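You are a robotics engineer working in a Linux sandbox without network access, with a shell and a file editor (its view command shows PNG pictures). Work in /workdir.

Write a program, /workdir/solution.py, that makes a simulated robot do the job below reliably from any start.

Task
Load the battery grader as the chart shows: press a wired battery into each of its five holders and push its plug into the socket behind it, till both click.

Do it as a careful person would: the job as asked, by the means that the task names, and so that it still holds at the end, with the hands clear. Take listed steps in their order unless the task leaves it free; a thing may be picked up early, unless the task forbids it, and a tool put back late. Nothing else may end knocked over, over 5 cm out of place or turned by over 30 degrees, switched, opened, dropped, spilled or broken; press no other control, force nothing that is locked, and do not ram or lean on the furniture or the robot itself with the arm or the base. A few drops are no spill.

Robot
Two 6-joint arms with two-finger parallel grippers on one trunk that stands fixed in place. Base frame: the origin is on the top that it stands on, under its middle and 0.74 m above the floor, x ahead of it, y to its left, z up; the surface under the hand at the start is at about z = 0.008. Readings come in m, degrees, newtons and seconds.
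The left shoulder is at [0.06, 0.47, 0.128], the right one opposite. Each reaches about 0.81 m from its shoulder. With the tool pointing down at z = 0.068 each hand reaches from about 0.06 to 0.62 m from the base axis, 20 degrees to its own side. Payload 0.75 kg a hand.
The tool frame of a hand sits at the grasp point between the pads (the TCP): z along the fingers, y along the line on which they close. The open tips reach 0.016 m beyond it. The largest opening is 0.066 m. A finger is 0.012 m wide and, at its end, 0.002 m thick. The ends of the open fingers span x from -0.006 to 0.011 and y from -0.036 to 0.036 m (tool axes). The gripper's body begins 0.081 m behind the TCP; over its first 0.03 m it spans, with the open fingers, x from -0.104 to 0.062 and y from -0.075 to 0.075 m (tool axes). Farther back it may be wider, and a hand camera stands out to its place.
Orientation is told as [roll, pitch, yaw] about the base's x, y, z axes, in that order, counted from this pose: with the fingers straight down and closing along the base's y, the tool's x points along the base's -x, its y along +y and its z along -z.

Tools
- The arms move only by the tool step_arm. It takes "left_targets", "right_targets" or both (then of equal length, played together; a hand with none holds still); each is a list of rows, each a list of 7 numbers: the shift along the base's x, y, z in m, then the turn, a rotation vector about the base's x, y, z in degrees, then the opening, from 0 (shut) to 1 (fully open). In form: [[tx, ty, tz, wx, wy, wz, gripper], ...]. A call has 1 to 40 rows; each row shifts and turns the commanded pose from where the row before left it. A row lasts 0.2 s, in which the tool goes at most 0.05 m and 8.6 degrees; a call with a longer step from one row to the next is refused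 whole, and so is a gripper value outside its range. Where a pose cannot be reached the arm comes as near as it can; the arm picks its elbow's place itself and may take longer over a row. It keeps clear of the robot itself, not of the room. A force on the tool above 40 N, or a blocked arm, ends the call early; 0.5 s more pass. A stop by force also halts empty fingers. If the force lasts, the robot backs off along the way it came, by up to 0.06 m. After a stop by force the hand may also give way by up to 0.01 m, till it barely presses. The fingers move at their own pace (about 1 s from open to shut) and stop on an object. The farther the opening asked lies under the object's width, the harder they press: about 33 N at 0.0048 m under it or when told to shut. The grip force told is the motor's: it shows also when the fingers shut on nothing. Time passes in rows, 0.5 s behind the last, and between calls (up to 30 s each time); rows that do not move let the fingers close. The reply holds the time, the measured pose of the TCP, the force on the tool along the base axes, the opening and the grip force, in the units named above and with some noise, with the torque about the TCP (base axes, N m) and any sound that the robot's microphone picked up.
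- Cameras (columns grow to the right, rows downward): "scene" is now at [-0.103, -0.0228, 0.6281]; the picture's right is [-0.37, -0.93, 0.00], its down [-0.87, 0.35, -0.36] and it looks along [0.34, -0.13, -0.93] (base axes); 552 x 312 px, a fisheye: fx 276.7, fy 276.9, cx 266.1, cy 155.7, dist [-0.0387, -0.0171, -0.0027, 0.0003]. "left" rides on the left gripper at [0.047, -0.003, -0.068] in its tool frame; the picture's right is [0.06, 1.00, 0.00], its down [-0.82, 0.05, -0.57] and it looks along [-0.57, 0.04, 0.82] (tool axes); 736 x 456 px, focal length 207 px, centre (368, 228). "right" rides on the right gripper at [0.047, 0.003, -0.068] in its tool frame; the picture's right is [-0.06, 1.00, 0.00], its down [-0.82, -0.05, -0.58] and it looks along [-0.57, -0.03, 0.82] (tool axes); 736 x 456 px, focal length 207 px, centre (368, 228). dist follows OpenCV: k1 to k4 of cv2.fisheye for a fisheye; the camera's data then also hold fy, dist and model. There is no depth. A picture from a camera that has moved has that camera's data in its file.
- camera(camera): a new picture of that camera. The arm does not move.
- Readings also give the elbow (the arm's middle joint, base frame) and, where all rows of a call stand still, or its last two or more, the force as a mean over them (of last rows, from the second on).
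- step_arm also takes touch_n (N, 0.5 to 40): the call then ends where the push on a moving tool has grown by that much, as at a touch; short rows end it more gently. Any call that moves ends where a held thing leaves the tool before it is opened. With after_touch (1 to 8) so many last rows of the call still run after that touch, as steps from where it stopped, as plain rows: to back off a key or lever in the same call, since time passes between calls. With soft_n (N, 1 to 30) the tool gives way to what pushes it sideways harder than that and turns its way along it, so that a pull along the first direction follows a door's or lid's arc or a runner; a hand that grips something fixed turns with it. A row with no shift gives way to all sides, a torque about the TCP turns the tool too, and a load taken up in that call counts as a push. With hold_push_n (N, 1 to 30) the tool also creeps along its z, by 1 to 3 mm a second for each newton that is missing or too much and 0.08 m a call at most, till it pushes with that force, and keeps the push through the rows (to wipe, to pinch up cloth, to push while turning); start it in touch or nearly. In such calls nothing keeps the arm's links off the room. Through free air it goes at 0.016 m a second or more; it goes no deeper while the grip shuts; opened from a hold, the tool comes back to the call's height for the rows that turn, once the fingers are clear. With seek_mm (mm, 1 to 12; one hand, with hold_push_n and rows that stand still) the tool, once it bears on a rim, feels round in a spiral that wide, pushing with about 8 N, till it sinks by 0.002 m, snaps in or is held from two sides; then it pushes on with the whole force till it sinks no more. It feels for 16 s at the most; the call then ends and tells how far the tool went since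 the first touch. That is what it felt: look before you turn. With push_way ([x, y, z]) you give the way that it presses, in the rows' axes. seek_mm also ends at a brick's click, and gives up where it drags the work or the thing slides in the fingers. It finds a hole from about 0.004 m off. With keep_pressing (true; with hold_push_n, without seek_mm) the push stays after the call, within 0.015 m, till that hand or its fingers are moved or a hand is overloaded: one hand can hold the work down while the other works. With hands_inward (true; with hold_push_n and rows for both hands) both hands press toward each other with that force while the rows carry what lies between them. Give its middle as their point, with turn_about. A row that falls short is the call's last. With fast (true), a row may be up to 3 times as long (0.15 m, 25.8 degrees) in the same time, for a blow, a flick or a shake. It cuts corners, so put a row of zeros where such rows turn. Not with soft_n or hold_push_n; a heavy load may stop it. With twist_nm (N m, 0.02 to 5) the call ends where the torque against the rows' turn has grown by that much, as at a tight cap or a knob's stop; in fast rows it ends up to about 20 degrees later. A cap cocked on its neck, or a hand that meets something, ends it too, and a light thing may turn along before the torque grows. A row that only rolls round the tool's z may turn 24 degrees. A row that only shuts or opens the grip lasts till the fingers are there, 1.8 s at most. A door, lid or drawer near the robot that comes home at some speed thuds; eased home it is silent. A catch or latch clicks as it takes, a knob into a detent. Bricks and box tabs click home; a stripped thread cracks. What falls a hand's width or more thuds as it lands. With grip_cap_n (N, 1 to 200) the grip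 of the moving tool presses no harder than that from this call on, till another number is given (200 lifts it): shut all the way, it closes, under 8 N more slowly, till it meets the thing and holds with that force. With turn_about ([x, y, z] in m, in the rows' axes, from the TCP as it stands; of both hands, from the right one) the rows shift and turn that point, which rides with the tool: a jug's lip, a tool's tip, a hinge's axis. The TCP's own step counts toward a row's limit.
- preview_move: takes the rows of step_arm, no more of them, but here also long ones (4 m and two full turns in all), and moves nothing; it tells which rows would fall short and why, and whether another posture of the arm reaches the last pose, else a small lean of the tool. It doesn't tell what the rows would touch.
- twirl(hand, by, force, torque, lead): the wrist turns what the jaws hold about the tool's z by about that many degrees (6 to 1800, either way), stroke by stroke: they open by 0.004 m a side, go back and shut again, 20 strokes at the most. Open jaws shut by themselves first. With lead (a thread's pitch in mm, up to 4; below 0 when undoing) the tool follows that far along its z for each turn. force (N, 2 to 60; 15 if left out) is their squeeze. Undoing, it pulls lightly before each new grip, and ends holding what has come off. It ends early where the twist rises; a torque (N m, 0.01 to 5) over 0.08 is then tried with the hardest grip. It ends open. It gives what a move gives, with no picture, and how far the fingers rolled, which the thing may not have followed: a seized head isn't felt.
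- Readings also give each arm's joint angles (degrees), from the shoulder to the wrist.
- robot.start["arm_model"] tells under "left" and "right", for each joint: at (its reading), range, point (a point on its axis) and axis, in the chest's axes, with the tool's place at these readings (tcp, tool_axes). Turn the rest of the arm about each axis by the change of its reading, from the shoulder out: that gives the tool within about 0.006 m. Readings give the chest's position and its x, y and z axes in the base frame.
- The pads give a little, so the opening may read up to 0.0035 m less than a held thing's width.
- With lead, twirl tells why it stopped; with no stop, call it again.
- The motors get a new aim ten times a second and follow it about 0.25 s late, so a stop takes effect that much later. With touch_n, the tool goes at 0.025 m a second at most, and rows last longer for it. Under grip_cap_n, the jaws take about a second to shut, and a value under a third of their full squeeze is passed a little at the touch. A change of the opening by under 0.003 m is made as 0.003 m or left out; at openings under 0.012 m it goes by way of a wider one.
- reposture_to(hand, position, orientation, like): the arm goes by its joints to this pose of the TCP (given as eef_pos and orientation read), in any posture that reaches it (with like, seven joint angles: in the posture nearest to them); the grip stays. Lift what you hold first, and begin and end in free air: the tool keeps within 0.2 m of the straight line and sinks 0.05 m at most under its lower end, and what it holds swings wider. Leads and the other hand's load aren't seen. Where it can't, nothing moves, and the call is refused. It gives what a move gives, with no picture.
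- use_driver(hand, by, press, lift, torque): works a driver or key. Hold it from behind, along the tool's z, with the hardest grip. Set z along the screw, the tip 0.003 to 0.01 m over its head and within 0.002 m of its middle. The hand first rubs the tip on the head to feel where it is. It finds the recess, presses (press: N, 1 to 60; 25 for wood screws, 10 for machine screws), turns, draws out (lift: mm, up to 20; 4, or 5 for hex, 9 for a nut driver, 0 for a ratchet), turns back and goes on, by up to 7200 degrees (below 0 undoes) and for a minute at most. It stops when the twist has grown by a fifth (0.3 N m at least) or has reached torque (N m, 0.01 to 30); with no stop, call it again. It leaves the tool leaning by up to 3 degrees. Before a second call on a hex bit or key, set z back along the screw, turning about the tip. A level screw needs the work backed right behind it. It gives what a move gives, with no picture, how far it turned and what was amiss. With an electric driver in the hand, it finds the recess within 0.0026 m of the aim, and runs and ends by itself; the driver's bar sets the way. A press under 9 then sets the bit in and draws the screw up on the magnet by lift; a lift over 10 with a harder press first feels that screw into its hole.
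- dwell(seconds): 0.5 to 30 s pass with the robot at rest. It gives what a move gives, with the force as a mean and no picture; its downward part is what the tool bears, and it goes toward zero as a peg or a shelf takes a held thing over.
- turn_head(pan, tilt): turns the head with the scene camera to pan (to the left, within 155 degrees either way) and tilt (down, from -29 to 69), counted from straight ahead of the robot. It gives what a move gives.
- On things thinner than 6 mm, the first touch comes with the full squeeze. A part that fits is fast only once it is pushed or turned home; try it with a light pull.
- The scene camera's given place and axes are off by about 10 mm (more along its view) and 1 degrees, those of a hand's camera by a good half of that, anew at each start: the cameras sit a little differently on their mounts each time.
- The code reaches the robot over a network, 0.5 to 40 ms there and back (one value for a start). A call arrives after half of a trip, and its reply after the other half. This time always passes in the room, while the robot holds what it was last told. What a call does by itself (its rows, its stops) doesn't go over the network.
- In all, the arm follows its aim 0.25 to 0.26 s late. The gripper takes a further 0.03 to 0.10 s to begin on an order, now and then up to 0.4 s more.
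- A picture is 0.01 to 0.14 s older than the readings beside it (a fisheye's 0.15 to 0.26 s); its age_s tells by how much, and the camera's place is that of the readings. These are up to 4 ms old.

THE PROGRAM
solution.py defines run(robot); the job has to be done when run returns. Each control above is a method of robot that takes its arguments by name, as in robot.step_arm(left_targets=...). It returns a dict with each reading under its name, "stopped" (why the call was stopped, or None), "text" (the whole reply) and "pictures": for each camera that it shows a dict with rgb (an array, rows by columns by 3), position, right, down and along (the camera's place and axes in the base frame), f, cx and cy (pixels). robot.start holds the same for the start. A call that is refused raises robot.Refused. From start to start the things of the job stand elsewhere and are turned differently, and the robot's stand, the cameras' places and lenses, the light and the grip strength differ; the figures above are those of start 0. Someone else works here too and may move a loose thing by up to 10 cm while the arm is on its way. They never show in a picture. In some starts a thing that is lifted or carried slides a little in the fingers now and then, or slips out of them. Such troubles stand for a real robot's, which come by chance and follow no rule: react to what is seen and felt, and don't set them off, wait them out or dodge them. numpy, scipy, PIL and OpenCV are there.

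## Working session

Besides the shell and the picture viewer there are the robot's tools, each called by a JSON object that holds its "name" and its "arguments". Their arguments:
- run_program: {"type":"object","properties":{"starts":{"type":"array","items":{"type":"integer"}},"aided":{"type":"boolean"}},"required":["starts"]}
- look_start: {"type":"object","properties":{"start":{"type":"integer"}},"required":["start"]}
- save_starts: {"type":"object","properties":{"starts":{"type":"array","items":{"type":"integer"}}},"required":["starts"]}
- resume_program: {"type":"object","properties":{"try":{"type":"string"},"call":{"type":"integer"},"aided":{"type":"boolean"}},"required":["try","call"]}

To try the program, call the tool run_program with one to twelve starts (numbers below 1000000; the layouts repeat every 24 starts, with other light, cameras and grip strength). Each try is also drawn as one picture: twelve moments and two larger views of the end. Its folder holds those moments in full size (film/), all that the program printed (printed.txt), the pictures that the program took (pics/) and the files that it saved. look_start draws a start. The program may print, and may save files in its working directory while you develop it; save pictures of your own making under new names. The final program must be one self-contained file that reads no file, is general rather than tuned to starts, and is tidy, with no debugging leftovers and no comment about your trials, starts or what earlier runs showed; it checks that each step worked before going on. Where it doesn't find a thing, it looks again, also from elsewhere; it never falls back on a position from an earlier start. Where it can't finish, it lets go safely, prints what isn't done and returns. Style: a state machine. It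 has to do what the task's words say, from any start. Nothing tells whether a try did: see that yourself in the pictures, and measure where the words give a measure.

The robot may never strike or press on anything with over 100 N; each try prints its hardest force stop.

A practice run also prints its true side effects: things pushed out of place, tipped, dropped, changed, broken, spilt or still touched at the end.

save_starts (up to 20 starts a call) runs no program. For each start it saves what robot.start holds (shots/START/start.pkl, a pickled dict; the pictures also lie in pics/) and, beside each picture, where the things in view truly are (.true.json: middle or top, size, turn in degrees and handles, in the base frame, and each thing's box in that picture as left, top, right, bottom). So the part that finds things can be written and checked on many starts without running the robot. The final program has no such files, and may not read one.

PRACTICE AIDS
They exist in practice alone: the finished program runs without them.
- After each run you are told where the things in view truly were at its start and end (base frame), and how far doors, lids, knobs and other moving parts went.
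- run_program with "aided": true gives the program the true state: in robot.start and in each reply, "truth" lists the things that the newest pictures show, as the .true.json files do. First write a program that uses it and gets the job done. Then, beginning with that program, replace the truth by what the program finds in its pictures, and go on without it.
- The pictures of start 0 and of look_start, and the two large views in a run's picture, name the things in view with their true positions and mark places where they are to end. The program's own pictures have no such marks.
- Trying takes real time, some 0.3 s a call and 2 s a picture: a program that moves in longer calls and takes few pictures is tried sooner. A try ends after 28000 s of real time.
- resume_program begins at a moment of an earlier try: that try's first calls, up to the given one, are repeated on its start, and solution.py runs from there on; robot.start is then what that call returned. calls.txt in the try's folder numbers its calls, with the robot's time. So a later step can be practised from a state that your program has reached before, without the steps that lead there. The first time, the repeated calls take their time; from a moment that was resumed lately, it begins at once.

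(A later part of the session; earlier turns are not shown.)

```bash
cd /workdir && cat src/b_vision.py src/b_wlead.py src/b_xplug.py
```

```text
# ---------------------------------------------------------------------------- pictures

class View:
    """A picture with its lens, and the colour layers that the edge fits use."""

    def __init__(self, picture):
        self.rgb = np.asarray(picture["rgb"], np.float32)
        self.focal = np.array([picture["f"], picture.get("fy", picture["f"])])
        self.centre = np.array([picture["cx"], picture["cy"]]) - 0.5
        self.fisheye = picture.get("dist") if picture.get("model") == "fisheye" else None
        axes = np.stack([picture[name] for name in ("right", "down", "along")], axis=1)
        self.told = pose(Rotation.from_matrix(axes).as_matrix(), picture["position"])
        self.camera = None
        self.cover = np.zeros(self.rgb.shape[:2], bool)
        self.smooth = cv2.GaussianBlur(self.rgb, (0, 0), 0.7)

    def pixels(self, points):
        """Where points of the camera's frame show in the picture."""
        flat = points[..., :2] / np.maximum(points[..., 2:], 1e-4)
        if self.fisheye is not None:
            radius = np.maximum(np.linalg.norm(flat, axis=-1, keepdims=True), 1e-9)
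            angle = np.arctan(radius)
            bend = 1 + sum(k * angle ** (2 * i + 2) for i, k in enumerate(self.fisheye))
            flat = flat * angle * bend / radius
        return flat * self.focal + self.centre

    def colours(self, pixels):
        """The colours at a grid of pixel positions; black outside of the picture."""
        grid = np.clip(pixels, -9, 9999).astype(np.float32)
        return cv2.remap(self.smooth, grid[..., 0], grid[..., 1], cv2.INTER_LINEAR)

    def contains(self, pixels, margin=3):
        size = np.array(self.rgb.shape[1::-1])
        return np.all((pixels > margin) & (pixels < size - 1 - margin), axis=-1)

    def shows(self, points):
        """Which world points lie in the picture and not behind the fingers."""
        pixels = self.pixels(apply(inv(self.camera), points))
        inside = self.contains(pixels)
        columns, rows = np.moveaxis((pixels * inside[..., None]).astype(int), -1, 0)
        return inside & ~self.cover[rows, columns]

    def plan(self, middle, half, height, step):
        """The level plane at that height as seen from above, and the place of each pixel."""
        xs, ys = (m + np.arange(-h, h + step / 2, step) for m, h in zip(middle, half))
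        places = np.stack(np.meshgrid(xs, ys, indexing="ij"), axis=-1)
        points = np.dstack([places, np.full(places.shape[:2], height)])
        return self.colours(self.pixels(apply(inv(self.camera), points))), places


def grey(rgb):
    return rgb.mean(axis=-1)


def blueness(rgb):
    return (rgb[..., 2] - rgb[..., 0]) / (grey(rgb) + 20)


def yellowness(rgb):
    return ((rgb[..., 0] + rgb[..., 1]) / 2 - rgb[..., 2]) / (grey(rgb) + 20)


def redness(rgb):
    return (rgb[..., 0] - rgb[..., 1]) / (grey(rgb) + 20)


# Kinds of edges: colour weights that rise outward, and a test of the colours inside and outside.
DARK, YELLOW, BLUE, WHITE = range(4)
EDGE_WEIGHTS = np.array([[1 / 3, 1 / 3, 1 / 3], [-0.5, -0.5, 1], [1, 0, -1], [-0.2, -0.3, -0.5]])
EDGE_TESTS = (
    lambda inside, outside: (grey(inside) < 0.7 * grey(outside)) & (blueness(inside) < 0.35),
    lambda inside, outside: (yellowness(inside) > 0.4) & (grey(outside) > 0.7 * grey(inside)),
    lambda inside, outside: (blueness(inside) > 0.4) & (blueness(outside) < 0.6 * blueness(inside)),
    lambda inside, outside: grey(inside) > grey(outside) + 4,
)


def sampled(segments):
    """Edge points with direction, outward side and kind, from (from, to, outward, kind, count)."""
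    rows = [np.r_[np.add(a, t * np.subtract(b, a)), np.subtract(b, a), outward, kind]
            for a, b, outward, kind, count in segments for t in (np.arange(count) + 0.5) / count]
    return np.array(rows)


def find_edges(view, edges, seen, reach):
    """Look across each edge point for its edge: which were found, where, and the normals."""
    points = apply(seen, edges[:, :3])
    here = view.pixels(points)
    along, outward = (view.pixels(points + 1e-4 * unit(edges[:, i:i + 3]) @ seen[:3, :3].T) - here
                      for i in (3, 6))
    along = unit(along)
    normal = along[:, ::-1] * (1, -1)
    normal *= np.where(np.sum(normal * outward, axis=1) < 0, -1, 1)[:, None]
    kind = edges[:, 9].astype(int)
    offsets = np.arange(-reach - 2.5, reach + 2.6, 0.5)
    line = here[:, None] + normal[:, None] * offsets[:, None]
    strips = [view.colours(line + side * along[:, None]) for side in (-1, 0, 1)]
    colours = sum(strips) / 3
    level = np.einsum("nkc,nc->nk", colours, EDGE_WEIGHTS[kind])
    rise = level[:, 2:] - level[:, :-2]
    before, peak, after = rise[:, 3:-5], rise[:, 4:-4], rise[:, 5:-3]
    crosswise = np.einsum("nkc,nc->nk", strips[2] - strips[0], EDGE_WEIGHTS[kind])[:, 5:-5] / 2
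    good = (peak >= before) & (peak > after) & (peak > 2.5) & (np.abs(crosswise) < 0.6 * peak + 1)
    for index, test in enumerate(EDGE_TESTS):
        rows = kind == index
        good[rows] &= test(colours[rows, 1:-9], colours[rows, 9:-1])
    best = np.argmax(good * peak / (1 + (offsets[5:-5] / reach) ** 2), axis=1)
    pick = np.arange(len(best)), best
    bend = np.minimum(before[pick] - 2 * peak[pick] + after[pick], -1e-6)
    offset = offsets[5:-5][best] + np.clip(0.25 * (before[pick] - after[pick]) / bend, -0.5, 0.5)
    found = good[pick] & (points[:, 2] > 0.015) & view.contains(here, reach / 2 + 3)
    return found, here + normal * offset[:, None], normal


class Fit:
    """A model laid onto its edges in a picture.

    The model's frame is given in a reference frame, in which the camera stands at `camera`.
    `spread` holds the doubt of the guess, as standard deviations of a nudge in the model's axes.
    """

    def __init__(self, view, outline, camera, guess, spread, reaches, pivot=(0, 0, 0)):
        start = inv(camera) @ guess
        prior = np.diag(1 / np.square(spread))
        step = np.zeros(6)
        for reach in reaches:
            seen = start @ self._motion(step, pivot)
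            edges = outline(inv(seen)[:3, 3])
            found, target, normal = find_edges(view, edges, seen, reach)
            points, target, normal = edges[found, :3], target[found], normal[found]
            scale = max(reach / 5, 0.4)
            for _ in range(4):
                seen = start @ self._motion(step, pivot)
                local = apply(seen, points)
                miss = np.sum((view.pixels(local) - target) * normal, axis=1)
                lateral = normal * view.focal / local[:, 2:]
                depth = -np.sum(lateral * local[:, :2], axis=1) / local[:, 2]
                slope = np.c_[lateral, depth] @ seen[:3, :3]
                jacobian = np.c_[np.cross(points - pivot, slope), slope]
                weight = 1 / (1 + (miss / scale) ** 2) / (1.5 * scale) ** 2
                self.information = jacobian.T @ (jacobian * weight[:, None]) + prior
                step -= np.linalg.solve(self.information, jacobian.T @ (weight * miss) + prior @ step)
        self.step = step
        self.pose = guess @ self._motion(step, pivot)
        self.matched = edges[found][np.abs(miss) < 0.8]
        self.count = len(self.matched)
        self.doubt = np.sqrt(np.diag(np.linalg.inv(self.information)))

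    @staticmethod
    def _motion(step, pivot):
        turn = rot(step[:3])
        return pose(turn, pivot + step[3:] - turn @ pivot)


def grader_outline(eye):
    """The outlines of the holders' bases, of the sockets' yellow marks and of their holes."""
    half_x, half_y = HOLDER_HALF
    segments = []
    for y in CHANNEL_Y:
        for side in (1, -1):
            edge = y + side * half_y
            z = PLATE_Z if side * (eye[1] - edge) > 0 else HOLDER_Z
            segments.append(((-0.018, edge, z), (0.018, edge, z), (0, side, 0), DARK, 7))
            end = side * half_x
            if side * (eye[0] - end) > 0:
                segments.append(((end, y - 0.011, PLATE_Z), (end, y + 0.011, PLATE_Z), (side, 0, 0), DARK, 6))
            for (wide, high), kind, count in ((MARK_HALF, YELLOW, 5), (HOLE_HALF, DARK, 2)):
                for sense in (np.array([0, 1, 0]), np.array([0, 0, 1])):
                    middle = np.array([PANEL_X, y, SOCKET_Z]) + side * sense * (0, wide, high)
                    run = 0.75 * (1 - sense) * (0, wide, high)
                    segments.append((middle - run, middle + run, side * sense, kind, count))
    return sampled(segments)


def finger_lines(width):
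    """For each finger at that opening, in the tool frame: its inner, end and outer edge."""
    lines = np.array([[(-1.4, -0.2, 16.2), (-13.0, 3.0, -14.3)], [(-1.4, -0.2, 16.2), (8.5, -0.2, 16.0)],
                      [(8.5, 1.4, 16.0), (12.9, 9.9, -4.2)]]) * MM + (0, width / 2, 0)
    return lines, lines * (1, -1, 1)


def finger_outline(width):
    segments = []
    for side, lines in zip((1, -1), finger_lines(width)):
        for (a, b), outward, count in zip(lines, ((0, -side, 0), (0, -side, 0), (1, side, 0)), (12, 6, 10)):
            segments.append((a + 0.12 * (b - a), b - 0.12 * (b - a), outward, DARK, count))
    edges = sampled(segments)
    return lambda eye: edges


def finger_cover(view, mount, width):
    """The part of a hand's picture that its own fingers hide."""
    cover = np.zeros(view.rgb.shape[:2], np.uint8)
    for lines in finger_lines(width):
        inner, _, outer = view.pixels(apply(inv(mount), lines))
        far = [line[0] + 2000 * unit(line[1] - line[0]) for line in (inner, outer)]
        cv2.fillConvexPoly(cover, np.round([far[0], inner[0], outer[0], far[1]]).astype(np.int32), 1)
    return cv2.dilate(cover, np.ones((5, 5), np.uint8)) > 0


def cell_outline(eye):
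    """The outline of a battery as seen from eye."""
    toward = np.arctan2(eye[2], eye[1])
    spread = np.arccos(min(CELL_R / np.hypot(eye[1], eye[2]), 0.99))
    axis = np.array([1.0, 0, 0])
    segments = []
    for side in (1, -1):
        angle = toward + side * spread
        out = np.array([0, np.cos(angle), np.sin(angle)])
        segments.append((CELL_R * out - 0.029 * axis, CELL_R * out + 0.029 * axis, out, BLUE, 20))
        facing = side * eye[0] > CELL_HALF
        for angle in toward + np.pi * facing + np.linspace(-1, 1, 9):
            out = np.array([0, np.cos(angle), np.sin(angle)])
            rim = (CELL_R - 0.0003) * out + side * (CELL_HALF - 0.0003) * axis
            run = 1e-4 * np.cross(axis, out)
            segments.append((rim - run, rim + run, out if facing else side * axis, BLUE, 1))
    return sampled(segments)


def blobs(mask, places):
    """Middle, direction, length and width of each patch of a plan's mask."""
    labels, count = ndimage.label(mask)
    found = []
    for index, box in enumerate(ndimage.find_objects(labels)):
        points = places[box][labels[box] == index + 1]
        if len(points) > 12:
            values, vectors = np.linalg.eigh(np.cov(points.T))
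            width, length = np.sqrt(12 * np.maximum(values, 0))
            found.append((points.mean(axis=0), np.arctan2(vectors[1, 1], vectors[0, 1]), length, width))
    return found


def find_cells(view, middle, half, step, height=CELL_R):
    """Level poses of the batteries that show around a place, each either way round."""
    rgb, places = view.plan(middle, half, height, step)
    blue = np.clip((blueness(rgb) - 0.3) / 0.3, 0, 1)
    count = int(0.045 / step)
    offsets = (np.indices((2 * count + 1,) * 2).transpose(1, 2, 0) - count) * step
    yaws = np.arange(-90, 90, 6) * DEG
    kernels = []
    for yaw in yaws:
        along, across = np.abs(offsets @ rot((0, 0, yaw))[:2, :2]).transpose(2, 0, 1)
        inside = (along < 0.03) & (across < 0.007)
        around = (along < 0.043) & (across < 0.018) & ((along > 0.036) | (across > 0.012))
        kernels.append(inside / inside.sum() - 0.7 * around / around.sum())
    cells = []
    while len(cells) < 8:
        scores = np.array([cv2.filter2D(blue, -1, kernel) for kernel in kernels])
        turn, *peak = np.unravel_index(np.argmax(scores), scores.shape)
        if scores.max() < 0.5:
            break
        cells.append(flat_pose((*places[tuple(peak)], height), yaws[turn]))
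        along, across = np.abs((places - cells[-1][:2, 3]) @ cells[-1][:2, :2]).transpose(2, 0, 1)
        blue[(along < 0.036) & (across < 0.01)] = 0
    return cells


def find_holder_row(view, middle, half):
    """Middle, yaw and apparent scale of the row of five holders in view.camera's frame, or None."""
    rgb, places = view.plan(middle, half, HOLDER_Z, 1.5 * MM)
    level = grey(rgb)
    dark = (level > 0) & (level < 0.55 * ndimage.maximum_filter(ndimage.uniform_filter(level, 5), 25))
    spots = np.array([b[0] for b in blobs(dark & (blueness(rgb) < 0.35), places)
                      if 0.06 < b[2] < 0.105 and 0.02 < b[3] < 0.048]).reshape(-1, 2)
    best = None
    for first in spots:
        for last in spots:
            span = first - last
            scale = np.linalg.norm(span) / np.ptp(CHANNEL_Y)
            if not 0.85 < scale < 1.18 or span[1] < 2 * abs(span[0]):
                continue
            row = last + np.linspace(0, 1, 5)[:, None] * span
            miss = np.linalg.norm(row[:, None] - spots, axis=2).min(axis=1).max()
            beside = view.colours(view.pixels(apply(inv(view.camera), np.c_[
                row - (0.05 * scale, 0), np.full(5, PLATE_Z)])[None]))
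            if miss < 0.008 and np.median(grey(beside)) > 50 and (best is None or row[2, 0] < best[0][0]):
                best = row[2], np.arctan2(-span[0], span[1]), scale
    return best


def righted(camera, row):
    """The camera's world pose that puts a row of holders, seen from `camera`, where it belongs."""
    middle, yaw, scale = row
    world = inv(flat_pose((*middle, HOLDER_Z), yaw)) @ camera
    return pose(world[:3, :3], world[:3, 3] / scale + (0, 0, HOLDER_Z))



LEAD_STEPS = 36
LEAD_STEP = LEAD_LENGTH / LEAD_STEPS
BENDS = np.array([(0.0, 0.0)] + [(angle * np.cos(turn), angle * np.sin(turn))
                                 for ring, angle in enumerate(np.array([7, 15, 27, 43, 62]) * DEG)
                                 for turn in (np.arange(8) + ring / 2) * np.pi / 4])


def lead_odds(view):
    """For each pixel, the log odds that a red lead runs there, high up and low down; zero where it may be hidden."""
    level = np.clip(100 * redness(view.smooth) + 100, 0, 255)
    ridge = np.maximum(level - np.maximum(cv2.medianBlur(level.astype(np.uint8), 21), 100), 0) / 100
    odds = np.log(0.3 + 3 * ridge / (ridge + 0.3))
    blue = ndimage.maximum_filter(blueness(view.smooth), 3) > 0.4
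    return np.dstack([np.where(hidden, 0, odds) for hidden in (view.cover, view.cover | blue & (odds < 0))]).astype(np.float32)


def read_at(view, odds, points):
    """The log odds of a lead at a grid of world points; zero outside of the picture."""
    grid = np.clip(view.pixels(apply(inv(view.camera), points)), -9, 9999).astype(np.float32)
    high, low = cv2.remap(odds, grid[..., 0], grid[..., 1], cv2.INTER_LINEAR).transpose(2, 0, 1)
    return np.where(points[..., 2] > HOLDER_Z + 2 * CELL_R, high, low)


def root_odds(views, cell):
    """The mean log odds that a lead leaves a battery's +x end."""
    stubs = apply(cell, MM * GRID[GRID[:, 0] == 0][:, None] + np.outer(CELL_HALF + MM * np.arange(1.5, 6), AHEAD))
    odds = [read_at(view, lead_odds(view), stubs) for view in views]
    return np.max(np.mean(np.sum(odds, axis=0) / np.maximum(np.count_nonzero(odds, axis=0), 1), axis=1))


def trace_lead(views, cell):
    """Follow the lead from a battery's +x end through several pictures, by a beam search.

    Gives the best trace of each likely length, the best of all first: its points, and the mean
    log odds of a step in one picture.
    """
    layers = [lead_odds(view) for view in views]
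    places = apply(cell, (CELL_HALF, 0, 0) + 1.5 * MM * GRID[GRID[:, 0] == 0])
    ways = np.tile(cell[:3, 0], (len(places), 1))
    scores, trails = np.zeros(len(places)), places[:, None]
    traces = []
    for step in range(1, LEAD_STEPS + 6):
        bends = BENDS * (1.4 if step < 5 else 1)
        across = unit(np.cross(ways, (0.01, 0.02, 1)))
        aside = bends[:, :1] * across[:, None] + bends[:, 1:] * np.cross(ways, across)[:, None]
        angle = np.linalg.norm(bends, axis=1)
        turned = np.cos(angle)[:, None] * ways[:, None] + np.sinc(angle / np.pi)[:, None] * aside
        ends = places[:, None] + LEAD_STEP * turned
        odds = [sum(read_at(view, layer, ends - back * turned) for back in (0, LEAD_STEP / 2)) / 2
                for view, layer in zip(views, layers)]
        seen = np.count_nonzero(odds, axis=0)
        mean = np.sum(odds, axis=0) / np.maximum(seen, 2) - 0.25 * (seen == 0)
        local = apply(inv(cell), ends)
        inside = (np.abs(local[..., 0]) < CELL_HALF) & (np.linalg.norm(local[..., 1:], axis=2) < CELL_R - 1.5 * MM)
        sunk = ends[..., 2] < ground(ends, -5 * MM) - 3 * MM
        total = (scores[:, None] + mean + 0.5 * np.minimum(np.min(odds, axis=0), 0) - inside - 2 * sunk
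                 - np.log1p((np.linalg.norm(BENDS, axis=1) / (25 * DEG)) ** 2)).ravel()
        order = np.argsort(-total)[:6000]
        ends, turned = ends.reshape(-1, 3), turned.reshape(-1, 3)
        bins = np.round(np.c_[ends[order] / (1.2 * MM), turned[order] * 2]).astype(np.int64) @ 1000 ** np.arange(6)
        keep = order[np.sort(np.unique(bins, return_index=True)[1])[:600]]
        places, ways, scores = ends[keep], turned[keep], total[keep]
        trails = np.concatenate([trails[keep // len(BENDS)], places[:, None]], axis=1)
        if step >= LEAD_STEPS - 2:
            traces.append((trails[0], scores[0] / (step + 1)))
    return sorted(traces, key=lambda trace: -trace[1] * len(trace[0]))


def lone_pieces(views, lead):
    """The pieces of a lead that have no other lead close beside them, from its far end back: (length up to it, pose)."""
    layers = [lead_odds(view) for view in views]
    beside = MM * np.array([[(x, side * y, z) for x in (-4, 0, 4)] for side in (1, -1) for y in (6, 7.5, 9, 10.5) for z in (-5, -2.5, 0)])
    pieces = []
    for index in range(len(lead) - 5, 8, -2):
        piece = pointing(lead[index], lead[index + 2] - lead[index - 2])
        odds = np.mean([read_at(view, layer, apply(piece, beside)) for view, layer in zip(views, layers)], axis=0)
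        if odds.mean(axis=1).max() < 0:
            pieces.append((index * LEAD_LENGTH / max(len(lead) - 1, LEAD_STEPS), piece))
    return pieces


def plug_samples():
    """Points on the plug's edges (place, direction, both faces' normals) and on its faces."""
    edges, faces, axes = [], [], np.eye(3)
    for box in (PLUG_BODY, PLUG_NOSE):
        middle, half = box.mean(axis=0), (box[1] - box[0]) / 2
        for a, b, c in ((0, 1, 2), (1, 2, 0), (2, 0, 1)):
            run, first, second = axes[[a, b, c]] * half
            count = round(half[a] / (1.3 * MM))
            for u, v in ((1, 1), (1, -1), (-1, 1), (-1, -1)):
                corner = middle + u * first + v * second
                if box is PLUG_BODY or corner[0] > box[0, 0] + MM:
                    edges += [np.r_[corner + t * run, axes[a], u * axes[b], v * axes[c]]
                              for t in 0.7 * np.linspace(-1, 1, count)]
                inward = (0.5 * (u * first + v * second) + (box is PLUG_NOSE and a > 0) * axes[0] * 1.2 * MM)
                faces += [middle + side * run + inward for side in (1, -1)]
    return np.array(edges, np.float32), np.array(faces, np.float32)


PLUG_EDGES, PLUG_FACES = plug_samples()
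PLUG_CORNERS = np.array([corner for box in (PLUG_BODY, PLUG_NOSE) for corner in product(*box.T)])
PLUG_TAIL = np.float32([(-1, 0, 0), (-2.5, 0, 0), (-4, 0, 0)]) * MM


def unhidden(points, eyes):
    """For each eye, which of the points in the plug's frame the plug does not hide."""
    rays = 1 / (eyes[:, None] - points + 1e-9)
    free = True
    for low, high in np.float32([PLUG_BODY, PLUG_NOSE]):
        near, far = (low + 1e-5 - points) * rays, (high - 1e-5 - points) * rays
        free = free & (np.maximum(np.minimum(near, far).max(axis=2), 0) > np.maximum(near, far).min(axis=2))
    return free


class PlugSight:
    """Tells how well poses of a plug agree with one picture."""

    def __init__(self, view, blur):
        self.view = view
        white = np.percentile(grey(view.smooth), 90)
        level = cv2.GaussianBlur(view.rgb[..., 1:].mean(axis=2), (0, 0), blur) / white
        self.slopes = np.dstack(np.gradient(level)[::-1]).astype(np.float32) * blur
        colour = np.maximum(np.abs(redness(view.smooth)), np.abs(blueness(view.smooth) + 0.07))
        pale = np.clip((grey(view.smooth) / white - 0.2) / 0.15, 0, 1) * np.clip((0.25 - colour) / 0.1, 0, 1)
        lead = lead_odds(view)[..., 1]
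        plain = ~view.cover & (ndimage.maximum_filter(lead, 5) <= 0)
        self.layers = np.dstack([pale, lead, ~view.cover, plain]).astype(np.float32)

    def scores(self, turns, places):
        camera = self.view.camera
        eyes = np.einsum("nij,ni->nj", turns, camera[:3, 3] - places).astype(np.float32)
        turns, places = camera[:3, :3].T @ turns, (places - camera[:3, 3]) @ camera[:3, :3]

        def project(points):
            return np.clip(self.view.pixels(points @ turns.transpose(0, 2, 1) + places[:, None]), -9, 9999).astype(np.float32)

        def read(layers, grid):
            return cv2.remap(layers, grid[..., 0], grid[..., 1], cv2.INTER_LINEAR)

        points = PLUG_EDGES[:, :3]
        grid = project(points)
        run = project(points + MM * PLUG_EDGES[:, 3:6]) - grid
        size = np.linalg.norm(run, axis=2) + 1e-6
        slope = read(self.slopes, grid)
        across = np.abs(slope[..., 0] * run[..., 1] - slope[..., 1] * run[..., 0]) / size
        along = np.abs(np.sum(slope * run, axis=2)) / size
        rays = unit(eyes[:, None] - points)
        facing = np.minimum(*(np.sum(rays * PLUG_EDGES[:, i:i + 3], axis=2) for i in (6, 9)))
        weight = unhidden(points, eyes) * read(self.layers, grid)[..., 3] * np.where(facing > 0, np.minimum(facing / 0.3, 1), 1)
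        total = np.sum(weight * size * (np.log((across + 0.008) / (along + 0.008)) + 0.3 * np.log1p(across / 0.008) - 0.4), axis=1)
        total *= np.maximum(places[:, 2], 0.05) / (self.view.focal[0] * MM)
        grid = project(PLUG_FACES)
        pale, _, open_, _ = read(self.layers, grid).transpose(2, 0, 1)
        rough = np.log1p(np.linalg.norm(read(self.slopes, grid), axis=2) / 0.03)
        total -= np.sum(unhidden(PLUG_FACES, eyes) * open_ * (3 * (1 - pale) + rough), axis=1)
        return total + 2 * np.sum(unhidden(PLUG_TAIL, eyes) * read(self.layers, project(PLUG_TAIL))[..., 1], axis=1)


def fit_plug(sights, guess, spread, count=900):
    """The plug's pose that suits the pictures best, by a cross-entropy search, and its score.

    `sights` holds the pictures at each blur. `spread` is the doubt of the guess: turns about the
    plug's middle and shifts, in its own axes.
    """
    random = np.random.default_rng(0)
    middle = PLUG_BODY.mean(axis=0)
    steps = random.normal(size=(3 * count, 6))
    for blur, pictures in sights.items():
        for _ in range(3):
            turns = Rotation.from_rotvec(steps[:, :3] * spread[:3]).as_matrix()
            places = apply(guess, middle + steps[:, 3:] * spread[3:] - turns @ middle)
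            turns = guess[:3, :3] @ turns
            scores = sum(sight.scores(turns, places) for sight in pictures)
            depths = sinking(PLUG_CORNERS @ turns.transpose(0, 2, 1) + places[:, None])
            best = np.argsort(np.sum(steps ** 2, axis=1) + len(pictures) * (depths / MM) ** 2 - scores)[:40]
            elite = steps[best]
            scatter = random.multivariate_normal(np.zeros(6), np.cov(elite.T) / 3 + (0.04 * blur) ** 2 * np.eye(6), count)
            steps = np.vstack([elite, elite[np.arange(count) % 40] + scatter])
    return pose(turns[best[0]], places[best[0]]), scores[best[0]]


def sights_of(views, blurs):
    return {blur: [PlugSight(view, blur) for view in views] for blur in blurs}


def held_plug_outline(eye):
    """The edges of a plug between the fingers that show in any light: tip, rear face's sides, lead's root."""
    (_, wide, high), (tip, nose_wide, nose_high) = PLUG_BODY[1], PLUG_NOSE[1]
    return sampled([((tip, -0.8 * nose_wide, nose_high), (tip, 0.8 * nose_wide, nose_high), (0, 0, 1), WHITE, 8),
                    ((0, -1.6 * MM, ROOT_Z), (0, 1.6 * MM, ROOT_Z), (0, 0, 1), DARK, 6)]
                   + [((0, side * wide, -0.4 * high), (0, side * wide, 0.8 * high), (0, side, 0), WHITE, 5) for side in (1, -1)])


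def locate_plug(views, traces):
    """The pose and score of the plug at the far end of a lead, and the trace that leads to it."""
    lead = traces[0][0]
    around = apply(pointing(lead[-1], lead[-1] - lead[-6]), MM * GRID[::6] * (7, 5, 5) + (0.008, 0, 0))
    views = sorted(views, key=lambda view: np.linalg.norm(view.camera[:3, 3] - lead[-1]) - view.shows(around).mean())[:3]
    coarse, fine = sights_of(views, (1.6,)), sights_of(views, (1.3, 0.8))
    spread = np.r_[25 * DEG, 16 * DEG, 16 * DEG, 3 * MM, 2 * MM, 2 * MM]
    leads = [lead[:-2], lead[:-4]] + [trace[0] for trace in traces[:5]]
    fits = [(*fit_plug(coarse, rolled(pointing(lead[-1], lead[-1] - lead[-4]), roll * DEG), spread, 250), lead)
            for lead in leads for roll in (0, 60, -60)]
    fits = [(*fit_plug(fine, plug, spread / 2, 500), lead) for plug, _, lead in sorted(fits, key=lambda fit: -fit[1])[:3]]
    return max(fits, key=lambda fit: fit[1])


def belongs(views, plug, lead):
    """Whether the lead that leaves a plug, followed backward, is the traced one."""
    back = trace_lead(views, reversed_pose(plug) @ pose(None, -CELL_HALF * AHEAD))[0][0]
    return np.linalg.norm(back[:30, None] - lead, axis=2).min(axis=1).mean() < 0.02
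```

```bash
cd /workdir && cat dev/drv.py dev/x_dev.py dev/res.py dev/lg.sh dev/mk.sh dev/ends.py dev/v5.py dev/lib.py; ls runs | tail -12; ls runs/046_start21
```

```text
import copy
DATA=[]; JOB=None; SAVED={}; TRAIL=[]; STOP=None
LOG=open('log.txt','w'); _print=print
def print(*a):
    _print(*a,file=LOG); LOG.flush()
    if isinstance(a[0],str) and a[0].split(':')[0] in State.__members__ and ':' in a[0]: _print('SETBACK',JOB.robot.n,JOB.channel,*a); show(JOB.hand)
def note(*a): print('   ',*a)
def keep(tag,P,views): DATA.append((tag,P,[packed(v,JOB.hand) for v in views]))
def frozen(job,state):
    d={k:v for k,v in job.__dict__.items() if k not in('robot','hands','hand','loose','seated','battery','views')}
    N=lambda b:dict(b.__dict__,views=None); d['bats']=([dict(N(b),inspected=False) for b in job.loose],{k:N(b) for k,b in job.seated.items()},job.battery and N(job.battery))
    hs={}
    for s,h in job.hands.items():
        e={k:v for k,v in h.__dict__.items() if k not in('robot','chain','slack','last_fit')}
        e['reply']={k:v for k,v in h.reply.items() if k not in('pictures','truth')}
        hs[s]=(e,copy.deepcopy(h.chain.__dict__),copy.deepcopy(h.slack.__dict__))
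    return pickle.dumps((state.name,d,hs,job.hand.side))
def thawed(robot,blob):
    name,d,hs,side=pickle.loads(blob); job=Job(robot); lo,se,ba=d.pop('bats'); job.__dict__.update(d); job.hands={}
    def B(e): b=Battery(e['spot']); b.__dict__.update(e); return b
    job.loose=[B(e) for e in lo]; job.seated={k:B(e) for k,e in se.items()}; job.battery=ba and B(ba)
    for s,(e,c,k) in hs.items():
        h=Hand.__new__(Hand); h.__dict__.update(e); h.robot=robot; h.chain=Chain.__new__(Chain); h.chain.__dict__.update(c); h.slack=Slack(); h.slack.__dict__.update(k); job.hands[s]=h
    job.hand=job.hands[side]; return job,State[name]
def run(robot):
    global JOB
    if 'RESUME' in globals():
        Hand.__init__=lambda s,*a:None
        JOB,state=thawed(Logged(robot,RESUME[0]),zlib.decompress(base64.b64decode(RESUME[1])))
    else: JOB,state=Job(Logged(robot)),State.FIND_GRADER
    job=JOB
    try:
        while state:
            print(state.name,job.robot.n,job.hand.side,job.channel); SAVED[job.robot.n]=frozen(job,state)
            if STOP and STOP(job,state): break
            state=job.step(state)
    finally: pickle.dump(DATA,open('data.pkl','wb')); pickle.dump(SAVED,open('states.pkl','wb')); _print('seated',sorted(job.seated),'plugged',job.plugged)
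_relax=Hand.relax
def relax(s):
    if TRAIL: note(' '.join(TRAIL)); TRAIL.clear()
    _relax(s)
Hand.relax=relax
import pickle,traceback,base64,zlib,time
np.set_printoptions(suppress=True,precision=4,linewidth=170)
class Logged:
    """dev: counts every call"""
    def __init__(s,robot,n=0): s.r=robot; s.start=robot.start; s.Refused=robot.Refused; s.n=n; s.last=robot.start; s.truth={}
    def __getattr__(s,name):
        f=getattr(s.r,name)
        def call(**k):
            out=f(**k); s.n+=1; s.last=out
            if name=='preview_move' and 'every row' not in out['text']: print('   preview',out['text'][:150])
            if name=='step_arm' and (out['stopped'] or 'out of reach' in out['text'] or 'heard' in out['text']):
                print('   [%d]'%s.n,[l[:160] for l in out['text'].split('\n') if l.startswith(('heard','stopped')) or 'out of reach' in l])
            return out
        return call
def show(h,tag=''):
    T=h.tool(); print('  ',tag,h.side,'tip',(h.tip()/MM).round(1),'rot',(rotvec(T[:3,:3]@np.diag([-1.,1,-1]))/DEG).round(1),'F',h.force().round(1),'w',h.value('width'),'g',h.value('grasp_force'),'n',h.robot.n)
def pp(P): return '%s %s'%((P[:3,3]/MM).round(1),Rotation.from_matrix(P[:3,:3]).as_euler('ZYX',degrees=True).round(1))
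def truth(h,name):
    return [dict(t,w=apply(h.stand,t['centre'])) for t in h.robot.last.get('truth',[]) if name in t['name']]
def packed(v,h): return dict(camera=v.camera,jpg=cv2.imencode('.png',v.rgb.astype(np.uint8))[1].tobytes(),focal=v.focal,centre=v.centre,tool=h.tool(),width=h.value('width'),mount=h.mount,side=h.side,stand=h.stand,n=h.robot.n,truth=h.robot.last.get('truth'))
import pickle,zlib,base64,sys
b=pickle.load(open(f'/workdir/runs/{sys.argv[1]}/states.pkl','rb'))[int(sys.argv[2])]
open('/tmp/res.py','w').write('RESUME=(%d,%r)\n'%(int(sys.argv[2]),base64.b64encode(zlib.compress(b)).decode()))
#!/bin/sh
# usage: lg.sh run [from] [to] : short log
awk -v a="${2:-0}" -v b="${3:-99999}" '/^[A-Z_]+ [0-9]+ /{p=($2>=a && $2<=b)} p' /workdir/runs/$1/log.txt | grep -v -E '^    [0-9-]*:\(|^PLAN' | cut -c1-170
#!/bin/sh
cd /workdir; cat src/[a-e]_*.py "$@" > solution.py; python3 -m py_compile solution.py
import sys,glob,re
for r in sorted(glob.glob(f'/workdir/runs/{sys.argv[1]}_start*'),key=lambda r:int(r.split('start')[1])):
    L=open(r+'/log.txt').read().split('\n'); print('==',r.split('/')[-1],'FETCH',sum(l.startswith('FETCH ') for l in L))
    st=None; out=[]
    for l in L:
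        if re.match(r'[A-Z_]+ \d',l): st=l.split()
        if l.strip().startswith('0:(') and st[0] in('PRESS_CELL','PUSH_PLUG'): out.append(st[0][-4]+st[3]+' '+re.findall(r'\d+:\([^)]*\)',l)[-1])
    print('  ',' '.join(out))
# usage: v5.py run n0 n1 [tags] : whole upright pictures with the fitted plug, for calls n0..n1
import sys
sys.argv,args=sys.argv[:1],sys.argv[1:]
__name__='x'
exec(open('/workdir/dev/t6.py').read())
D=pickle.load(open(f'/workdir/runs/{args[0]}/data.pkl','rb')); ims=[]
r=int(args[3]) if len(args)>3 else 110; tags=args[4].split(',') if len(args)>4 else None
for tag,P,vs in D:
    if int(args[1])<=vs[0]['n']<=int(args[2]) and (tags is None or tag in tags):
        for d in vs[-3:]:
            v=unpack(d); im=crop(v,px(v,apply(P,(0.0,0,0))),r,190/r,wire(v,P)); cv2.putText(im,'%s %d'%(tag,d['n']),(3,14),0,0.5,(0,255,255)); ims.append(im)
sheet(ims[:20],min(5,len(ims)))
import pickle,sys,time,glob
exec(''.join(open(f).read() for f in sorted(glob.glob('/workdir/src/[a-c]*.py'))))
np.set_printoptions(suppress=True,precision=3,linewidth=190)
def mkview(t):
    v=View.__new__(View); v.camera=t[0]; v.rgb=t[1].astype(np.float32); v.focal=t[2]; v.centre=t[3]; v.fisheye=None
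    v.smooth=cv2.GaussianBlur(v.rgb,(0,0),0.7); v.tool=t[4]; v.width=t[5]; return v
def crop(v,c,r,sc,lines=(),gain=1.0):
    c=np.round(c).astype(int); M=np.array([[sc,0,-(c[0]-r)*sc],[0,sc,-(c[1]-r)*sc]],float)
    im=cv2.warpAffine(np.clip(v.rgb*gain,0,255).astype(np.uint8)[...,::-1],M,(int(2*r*sc),int(2*r*sc)),flags=cv2.INTER_CUBIC)
    for a,b,col in lines:
        a,b=[tuple(np.round((M[:,:2]@p+M[:,2])*8).astype(int).tolist()) for p in (a,b)]
        cv2.line(im,a,b,col,1,cv2.LINE_AA,3)
    return np.ascontiguousarray(im[::-1,::-1])
def sheet(ims,cols,out='/tmp/m.png'):
    ims=list(ims)
    while len(ims)%cols: ims.append(np.zeros_like(ims[0]))
    cv2.imwrite(out,np.vstack([np.hstack(ims[i:i+cols]) for i in range(0,len(ims),cols)]))
import json
def picview(f):
    d=json.load(open(f[:-4]+'.json')); d['rgb']=cv2.imread(f)[...,::-1]; v=View(d); v.camera=v.told; return v
def unpack(d):
    v=View.__new__(View); v.camera=d['camera']; v.rgb=cv2.imdecode(np.frombuffer(d['jpg'],np.uint8),1).astype(np.float32); v.focal=d['focal']; v.centre=d['centre']; v.fisheye=None
    v.smooth=cv2.GaussianBlur(v.rgb,(0,0),0.7); v.d=d; v.cover=finger_cover(v,d['mount'],d['width']); return v
def px(v,P): return v.pixels(apply(inv(v.camera),P))
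def pp(P): return '%s %s'%((P[:3,3]/MM).round(1),Rotation.from_matrix(P[:3,:3]).as_euler('ZYX',degrees=True).round(1))
042_start12
042_start13
042_start14
042_start2
042_start21
043_start14
044_start14
045_start14
046_start12
046_start13
046_start21
046_start22
calls.txt
film.png
log.txt
printed.txt
solution.py
states.pkl
```

```bash
cd /workdir && sed -n 362,392p src/e_job.py; dev/lg.sh 046_start21 0 620
```

```text
        return x, max(lanes, key=lambda y: np.min(np.abs(near - y), initial=0.05))

    def pinch_lead(self, hands, views, lead, routes, twist=0.0):
        """Pinch a lead as near to its plug as there is room and reach, and give a route to carry it along."""
        for (length, piece), hand in product(lone_pieces(views, lead), hands):
            for tool in pinches(piece, twist):
                route = next((route for route in routes(tool, length) if hand.can_link([tool] + route)), None)
                if route is not None and self.come_near(hand, tool, 0.02, route):
                    note("pinch", round(length, 3), pp(piece), (tool_angles(tool) / DEG).round())
                    hand.find_grader(hand.look())
                    hand.opening = 0.015
                    need(hand.settle(drawn_back(tool, 0.005), 1.5 * MM, 4), "the fingers do not get to the lead")
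                    hand.send([hand.stepped(hand.command, 0.008 * tool[:3, 2])] * 2)
                    hand.grip(0)
                    keep("pinched", tool, [hand.look()])
                    return route
        raise Setback("there is no room for the fingers at the lead")

    def come_near(self, hand, tool, opening, onward):
        """Bring a hand close to a grasp, if it can reach that and go on from there."""
        self.take(hand)
        self.rise(hand, 0.13)
        before = drawn_back(tool, 0.02)
        above = shifted(before, z=max(0.03, 0.12 - apply(before, TIP)[2]))
        hand.opening = opening
        if not hand.reaches(above, tool, *onward):
            return False
        need(hand.move(above, shifted(before, z=0.015)) and hand.move(before, pace=0.015), "the hand's way is blocked")
        return True

    def fetch(self):
FIND_GRADER 0 left None
CALIBRATE 4 left None
SURVEY 22 right None
INSPECT 26 right None
    cell [-102.4 -231.1    6.2] [1.3 0.8 0. ] [ 0.65 -0.72]
    lead 5 0.43 0 [ 0.171  0.001 -0.007]
    cell [-148.2 -142.     5.7] [-24.1   2.8  -0. ] [ 0.61 -0.56]
    lead 5 0.48 0 [0.17  0.001 0.001]
    cell [-146.3  192.9    7.4] [17.7  0.1 -0. ] [ 0.39 -0.9 ]
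    lead 5 0.45 0 [ 0.171 -0.    -0.009]
    cell [-185.1  298.3    7.5] [16.1  0.1 -0. ] [ 0.62 -0.84]
    lead 5 0.44 0 [ 0.173  0.    -0.01 ]
   [105] ["left hand out of reach, approached as far as the arm can: row 2 (row 2: the arm would meet the robot's body; short by 0.02 m and 3.0 degrees)"]
    cell [-111.4  378.1   10.4] [-16.2   0.    0. ] [ 0.48 -0.83]
    lead 4 0.44 0 [ 0.169 -0.    -0.009]
CHOOSE 105 left None
    chose [-148.2 -142.     5.7] [-24.1   2.8  -0. ] [0.17  0.001 0.001] -> 3 [(2, 4)]
PICK_CELL 107 right 3
CARRY_CELL 120 right 3
PRESS_CELL 123 right 3
    held cell [-3.   0.   1.1] [-0.2 -3.8  0. ] [41, 45, 40]
    held cell [-0.1  0.   0.2] [0.1 0.3 0. ] [45, 46, 38]
   [151] ['heard: snap']
SURVEY 154 right 3
INSPECT 158 right 3
CHOOSE 158 right 3
    chose [-146.3  192.9    7.4] [17.7  0.1 -0. ] [ 0.171 -0.    -0.009] -> 2 [(1, 3)]
PICK_CELL 158 left 2
CARRY_CELL 170 left 2
PRESS_CELL 173 left 2
    held cell [-3.5 -0.   1.3] [-0.5 -3.3  0. ] [33, 43, 33]
    held cell [-0.  -0.1  0.1] [0.3 0.1 0. ] [44, 35, 34]
   [198] ['heard: snap']
SURVEY 201 left 2
INSPECT 205 left 2
CHOOSE 205 left 2
    chose [-102.4 -231.1    6.2] [1.3 0.8 0. ] [ 0.171  0.001 -0.007] -> 4 [(1, 2)]
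PICK_CELL 205 right 4
CARRY_CELL 216 right 4
PRESS_CELL 219 right 4
    held cell [-2.3  0.1  1.3] [ 0.  -2.3 -0. ] [46, 46, 42]
    held cell [-0.  -0.   0.1] [-0.1  0.1 -0. ] [46, 46, 42]
   [233] ['heard: snap']
SURVEY 236 right 4
INSPECT 240 right 4
CHOOSE 240 right 4
    chose [-111.4  378.1   10.4] [-16.2   0.    0. ] [ 0.169 -0.    -0.009] -> 1 [(0, 1)]
PICK_CELL 240 left 1
   preview left hand would fall short: row 7, 8, 9 (row 7: the arm would meet the robot's body; short by 0.027 m and 0.0 degrees; another posture of the arm reac
   preview left hand would fall short: row 10, 11, 12 (row 10: the arm would meet the robot's body; short by 0.027 m and 0.0 degrees; another posture of the arm 
   preview left hand would fall short: row 4, 5, 6 (row 4: the arm would meet the robot's body; short by 0.027 m and 0.0 degrees; another posture of the arm reac
   preview left hand would fall short: row 5, 6, 7 (row 5: the arm would meet the robot's body; short by 0.027 m and 0.0 degrees; another posture of the arm reac
FETCH 244 left 1
    pinch 0.128 [ 35.7 333.4   4.9] [-3.7  8.1  0. ] [-4. -8.  0.]
FETCH: the battery is caught
    left tip [340.6 250.1  26.6] rot [-0.5 -3.6 -2.8] F [-16.3   4.   12.8] w 0.0 g 23.8 n 254
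SURVEY 259 left 1
INSPECT 262 left 1
    cell [184.5 248.4   7.1] [-4.9  1.8  0. ] [ 0.59 -0.62]
    lead 5 0.42 0 [ 0.171  0.009 -0.004]
    cell [-187.4  312.5    6.6] [16.  -0.3  0. ] [ 0.64 -0.8 ]
    lead 5 0.48 0 [0.071 0.068 0.045]
CHOOSE 292 left 1
    chose [184.5 248.4   7.1] [-4.9  1.8  0. ] [ 0.171  0.009 -0.004] -> 1 []
PICK_CELL 292 left 1
CARRY_CELL 305 left 1
PRESS_CELL 308 left 1
    held cell [-4.5 -0.1  1.3] [ 0.2 -3.7 -0. ] [38, 45, 32]
    held cell [-0.  -0.1  0.1] [-0.1  0.1 -0. ] [44, 35, 36]
   [325] ['heard: snap']
SURVEY 328 left 1
INSPECT 332 left 1
CHOOSE 332 left 1
    chose [-187.4  312.5    6.6] [16.  -0.3  0. ] [0.071 0.068 0.045] -> 0 []
PICK_CELL 332 left 0
CARRY_CELL 342 left 0
PRESS_CELL 345 left 0
    held cell [-4.  -0.1  1.3] [ 0.1 -3.5 -0. ] [37, 44, 37]
    held cell [-0.1  0.   0.1] [-0.1  0.2 -0. ] [43, 35, 37]
   [361] ['heard: snap']
FIND_PLUG 364 left 0
    lead 3 0.52 0 [0.137 0.016 0.057]
    plug 3 [138.4 147.7  76.3] [ 23.6 -38.   75.2] 95
PICK_PLUG 374 left 0
RELAY 374 left 0
RELAY: there is no room for the fingers at the lead
    left tip [ 47.5 171.2 113.4] rot [-0.2 -4.6 -0.2] F [ 0.5 -2.5 -0.1] w 0.066 g 0.1 n 374
FIND_PLUG 377 left 0
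    lead 3 0.52 0 [0.135 0.016 0.059]
    plug 3 [138.4 147.8  76.7] [ 24.1 -42.2  75.7] 89
PICK_PLUG 386 left 0
RELAY 386 left 0
RELAY: there is no room for the fingers at the lead
    left tip [ 48.5 171.8 112.5] rot [-0.  -4.9  0.1] F [ 0.6 -1.9 -0.5] w 0.066 g 0.0 n 386
FIND_PLUG 389 left 0
    lead 3 0.54 0 [0.153 0.048 0.044]
    plug 3 [150.4 113.5  65.6] [ 35.8 -12.8 -55.8] 85
PICK_PLUG 398 left 1
    pregrasp [149.1 113.4  67.2] [ 33.4  -5.9 -48.9] 30 [-28.  30.  24.] [9. 0. 0.]
    pregrasp [152.1 111.7  67.9] [ 32.7  -7.  -56.1] 32 [-28.  30.  24.] [ 9.  0. -3.]
    width 0.0109
CARRY_PLUG 414 right 1
    held plug [-1.  0. -1.] [-0.1 -1.2  0. ] [14, 14, 5, 10, 8] at [-29.1   1.4   9.7] [-0.4 -1.2  0.8]
CARRY_PLUG: the plug is not seen between the fingers
    right tip [88.5 67.3 43.1] rot [  0.6 -42.2  -0.6] F [ 0.5  5.1 -1. ] w 0.0109 g 27.9 n 418
FIND_PLUG 423 right 1
    lead 3 0.5 0 [0.111 0.003 0.043]
    plug 3 [111.5  69.4  62.8] [-34.5  -9.4 -29.2] 122
PICK_PLUG 433 left 1
    pregrasp [112.1  68.8  61.5] [-33.9 -12.1 -26.2] 37 [15. 22. 12.] [ 9.  0. -3.]
    pregrasp [111.8  69.2  62.3] [-34.3  -8.8 -25.7] 37 [15. 22. 12.] [ 9.  0. -3.]
    width 0.0109
CARRY_PLUG 444 left 1
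    held plug [ 0.6 -0.3  1. ] [ 0.2 -4.1 -0.1] [24, 3, 24, 16, 24] at [-29.9   0.5   7.5] [ 0.2 -4.  -0.2]
TOUCH_PANEL 448 left 1
    held plug [-0.6 -0.   0.6] [-0.  10.5 -0. ] [16, 24, 16, 24, 16] at [-8.3  0.8  3.8] [-0.9 10.1 -0.4]
    touch [ 1.2418  0.0272 -0.9541]
PUSH_PLUG 463 left 1
   [494] ['stopped in row 2 (left hand): the arm was blocked; the commanded pose is now the measured one']
    held plug [-0.1  0.  -0.3] [-0.  -0.3 -0. ] [16, 16, 16, 16, 16] at [-16.5  -6.4   8. ] [ 0.3  0.1 -0.9]
TOUCH_PANEL 497 left 1
    held plug [ 0.1 -0.   0. ] [-0.  -0.4  0. ] [24, 24, 24, 24, 24] at [-7.2 -0.3  4. ] [-0.5 -0.4 -1.1]
    touch [ 0.1772  0.0037 -0.0933]
PUSH_PLUG 513 left 1
   [541] ['stopped in row 2 (left hand): the arm was blocked; the commanded pose is now the measured one']
    held plug [ 0.6  0.  -0.5] [-0.  -7.8  0.1] [17, 16, 22, 16, 22] at [-17.9  -0.8   2.4] [ 0.1 -7.7 -0.2]
TOUCH_PANEL 544 left 1
    held plug [-0.3  0.   0.2] [ 0.   7.2 -0.1] [24, 24, 16, 24, 16] at [-6.7 -0.1  4.4] [-0.2  7.6 -0.2]
    touch [-0.4279 -0.0161  0.3147]
PUSH_PLUG 560 left 1
   [580] ['stopped in row 2 (left hand): the arm was blocked; the commanded pose is now the measured one']
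PUSH_PLUG: the plug did not click into its socket
    left tip [109.   65.8  30.9] rot [  0.9 -23.9  -0.1] F [-1.   1.  -0.1] w 0.0109 g 28.1 n 581
FIND_PLUG 586 left 1
    lead 3 0.58 0 [ 0.156 -0.015  0.054]
    plug 3 [ 151.1 -146.5   79.2] [-11.9 -27.4   3.4] 80
PICK_PLUG 596 right 4
    pregrasp [ 150.9 -145.7   79.4] [-13.4 -24.7   8.3] 49 [ 0. 30.  0.] [ 9.   0.  -4.5]
    pregrasp [ 151.  -145.9   79.6] [-13.5 -24.    9.2] 46 [ 0. 30.  0.] [ 9.   0.  -4.5]
    width 0.0109
CARRY_PLUG 608 right 4
    held plug [ 0.8  0.  -0.3] [ 0.1 -0.5 -0.1] [23, 23, 21, 23, 21] at [-30.3  -2.4   1.9] [ 0.  -1.1  0.2]
TOUCH_PANEL 612 right 4
    held plug [ 0.6 -0.1 -0.4] [ 0.1 -0.3  0.1] [24, 24, 24, 24, 24] at [-7.4  0.7  5. ] [ 0.8 -0.7  0.6]
    touch [ 0.4732 -0.0074 -0.2261]
```

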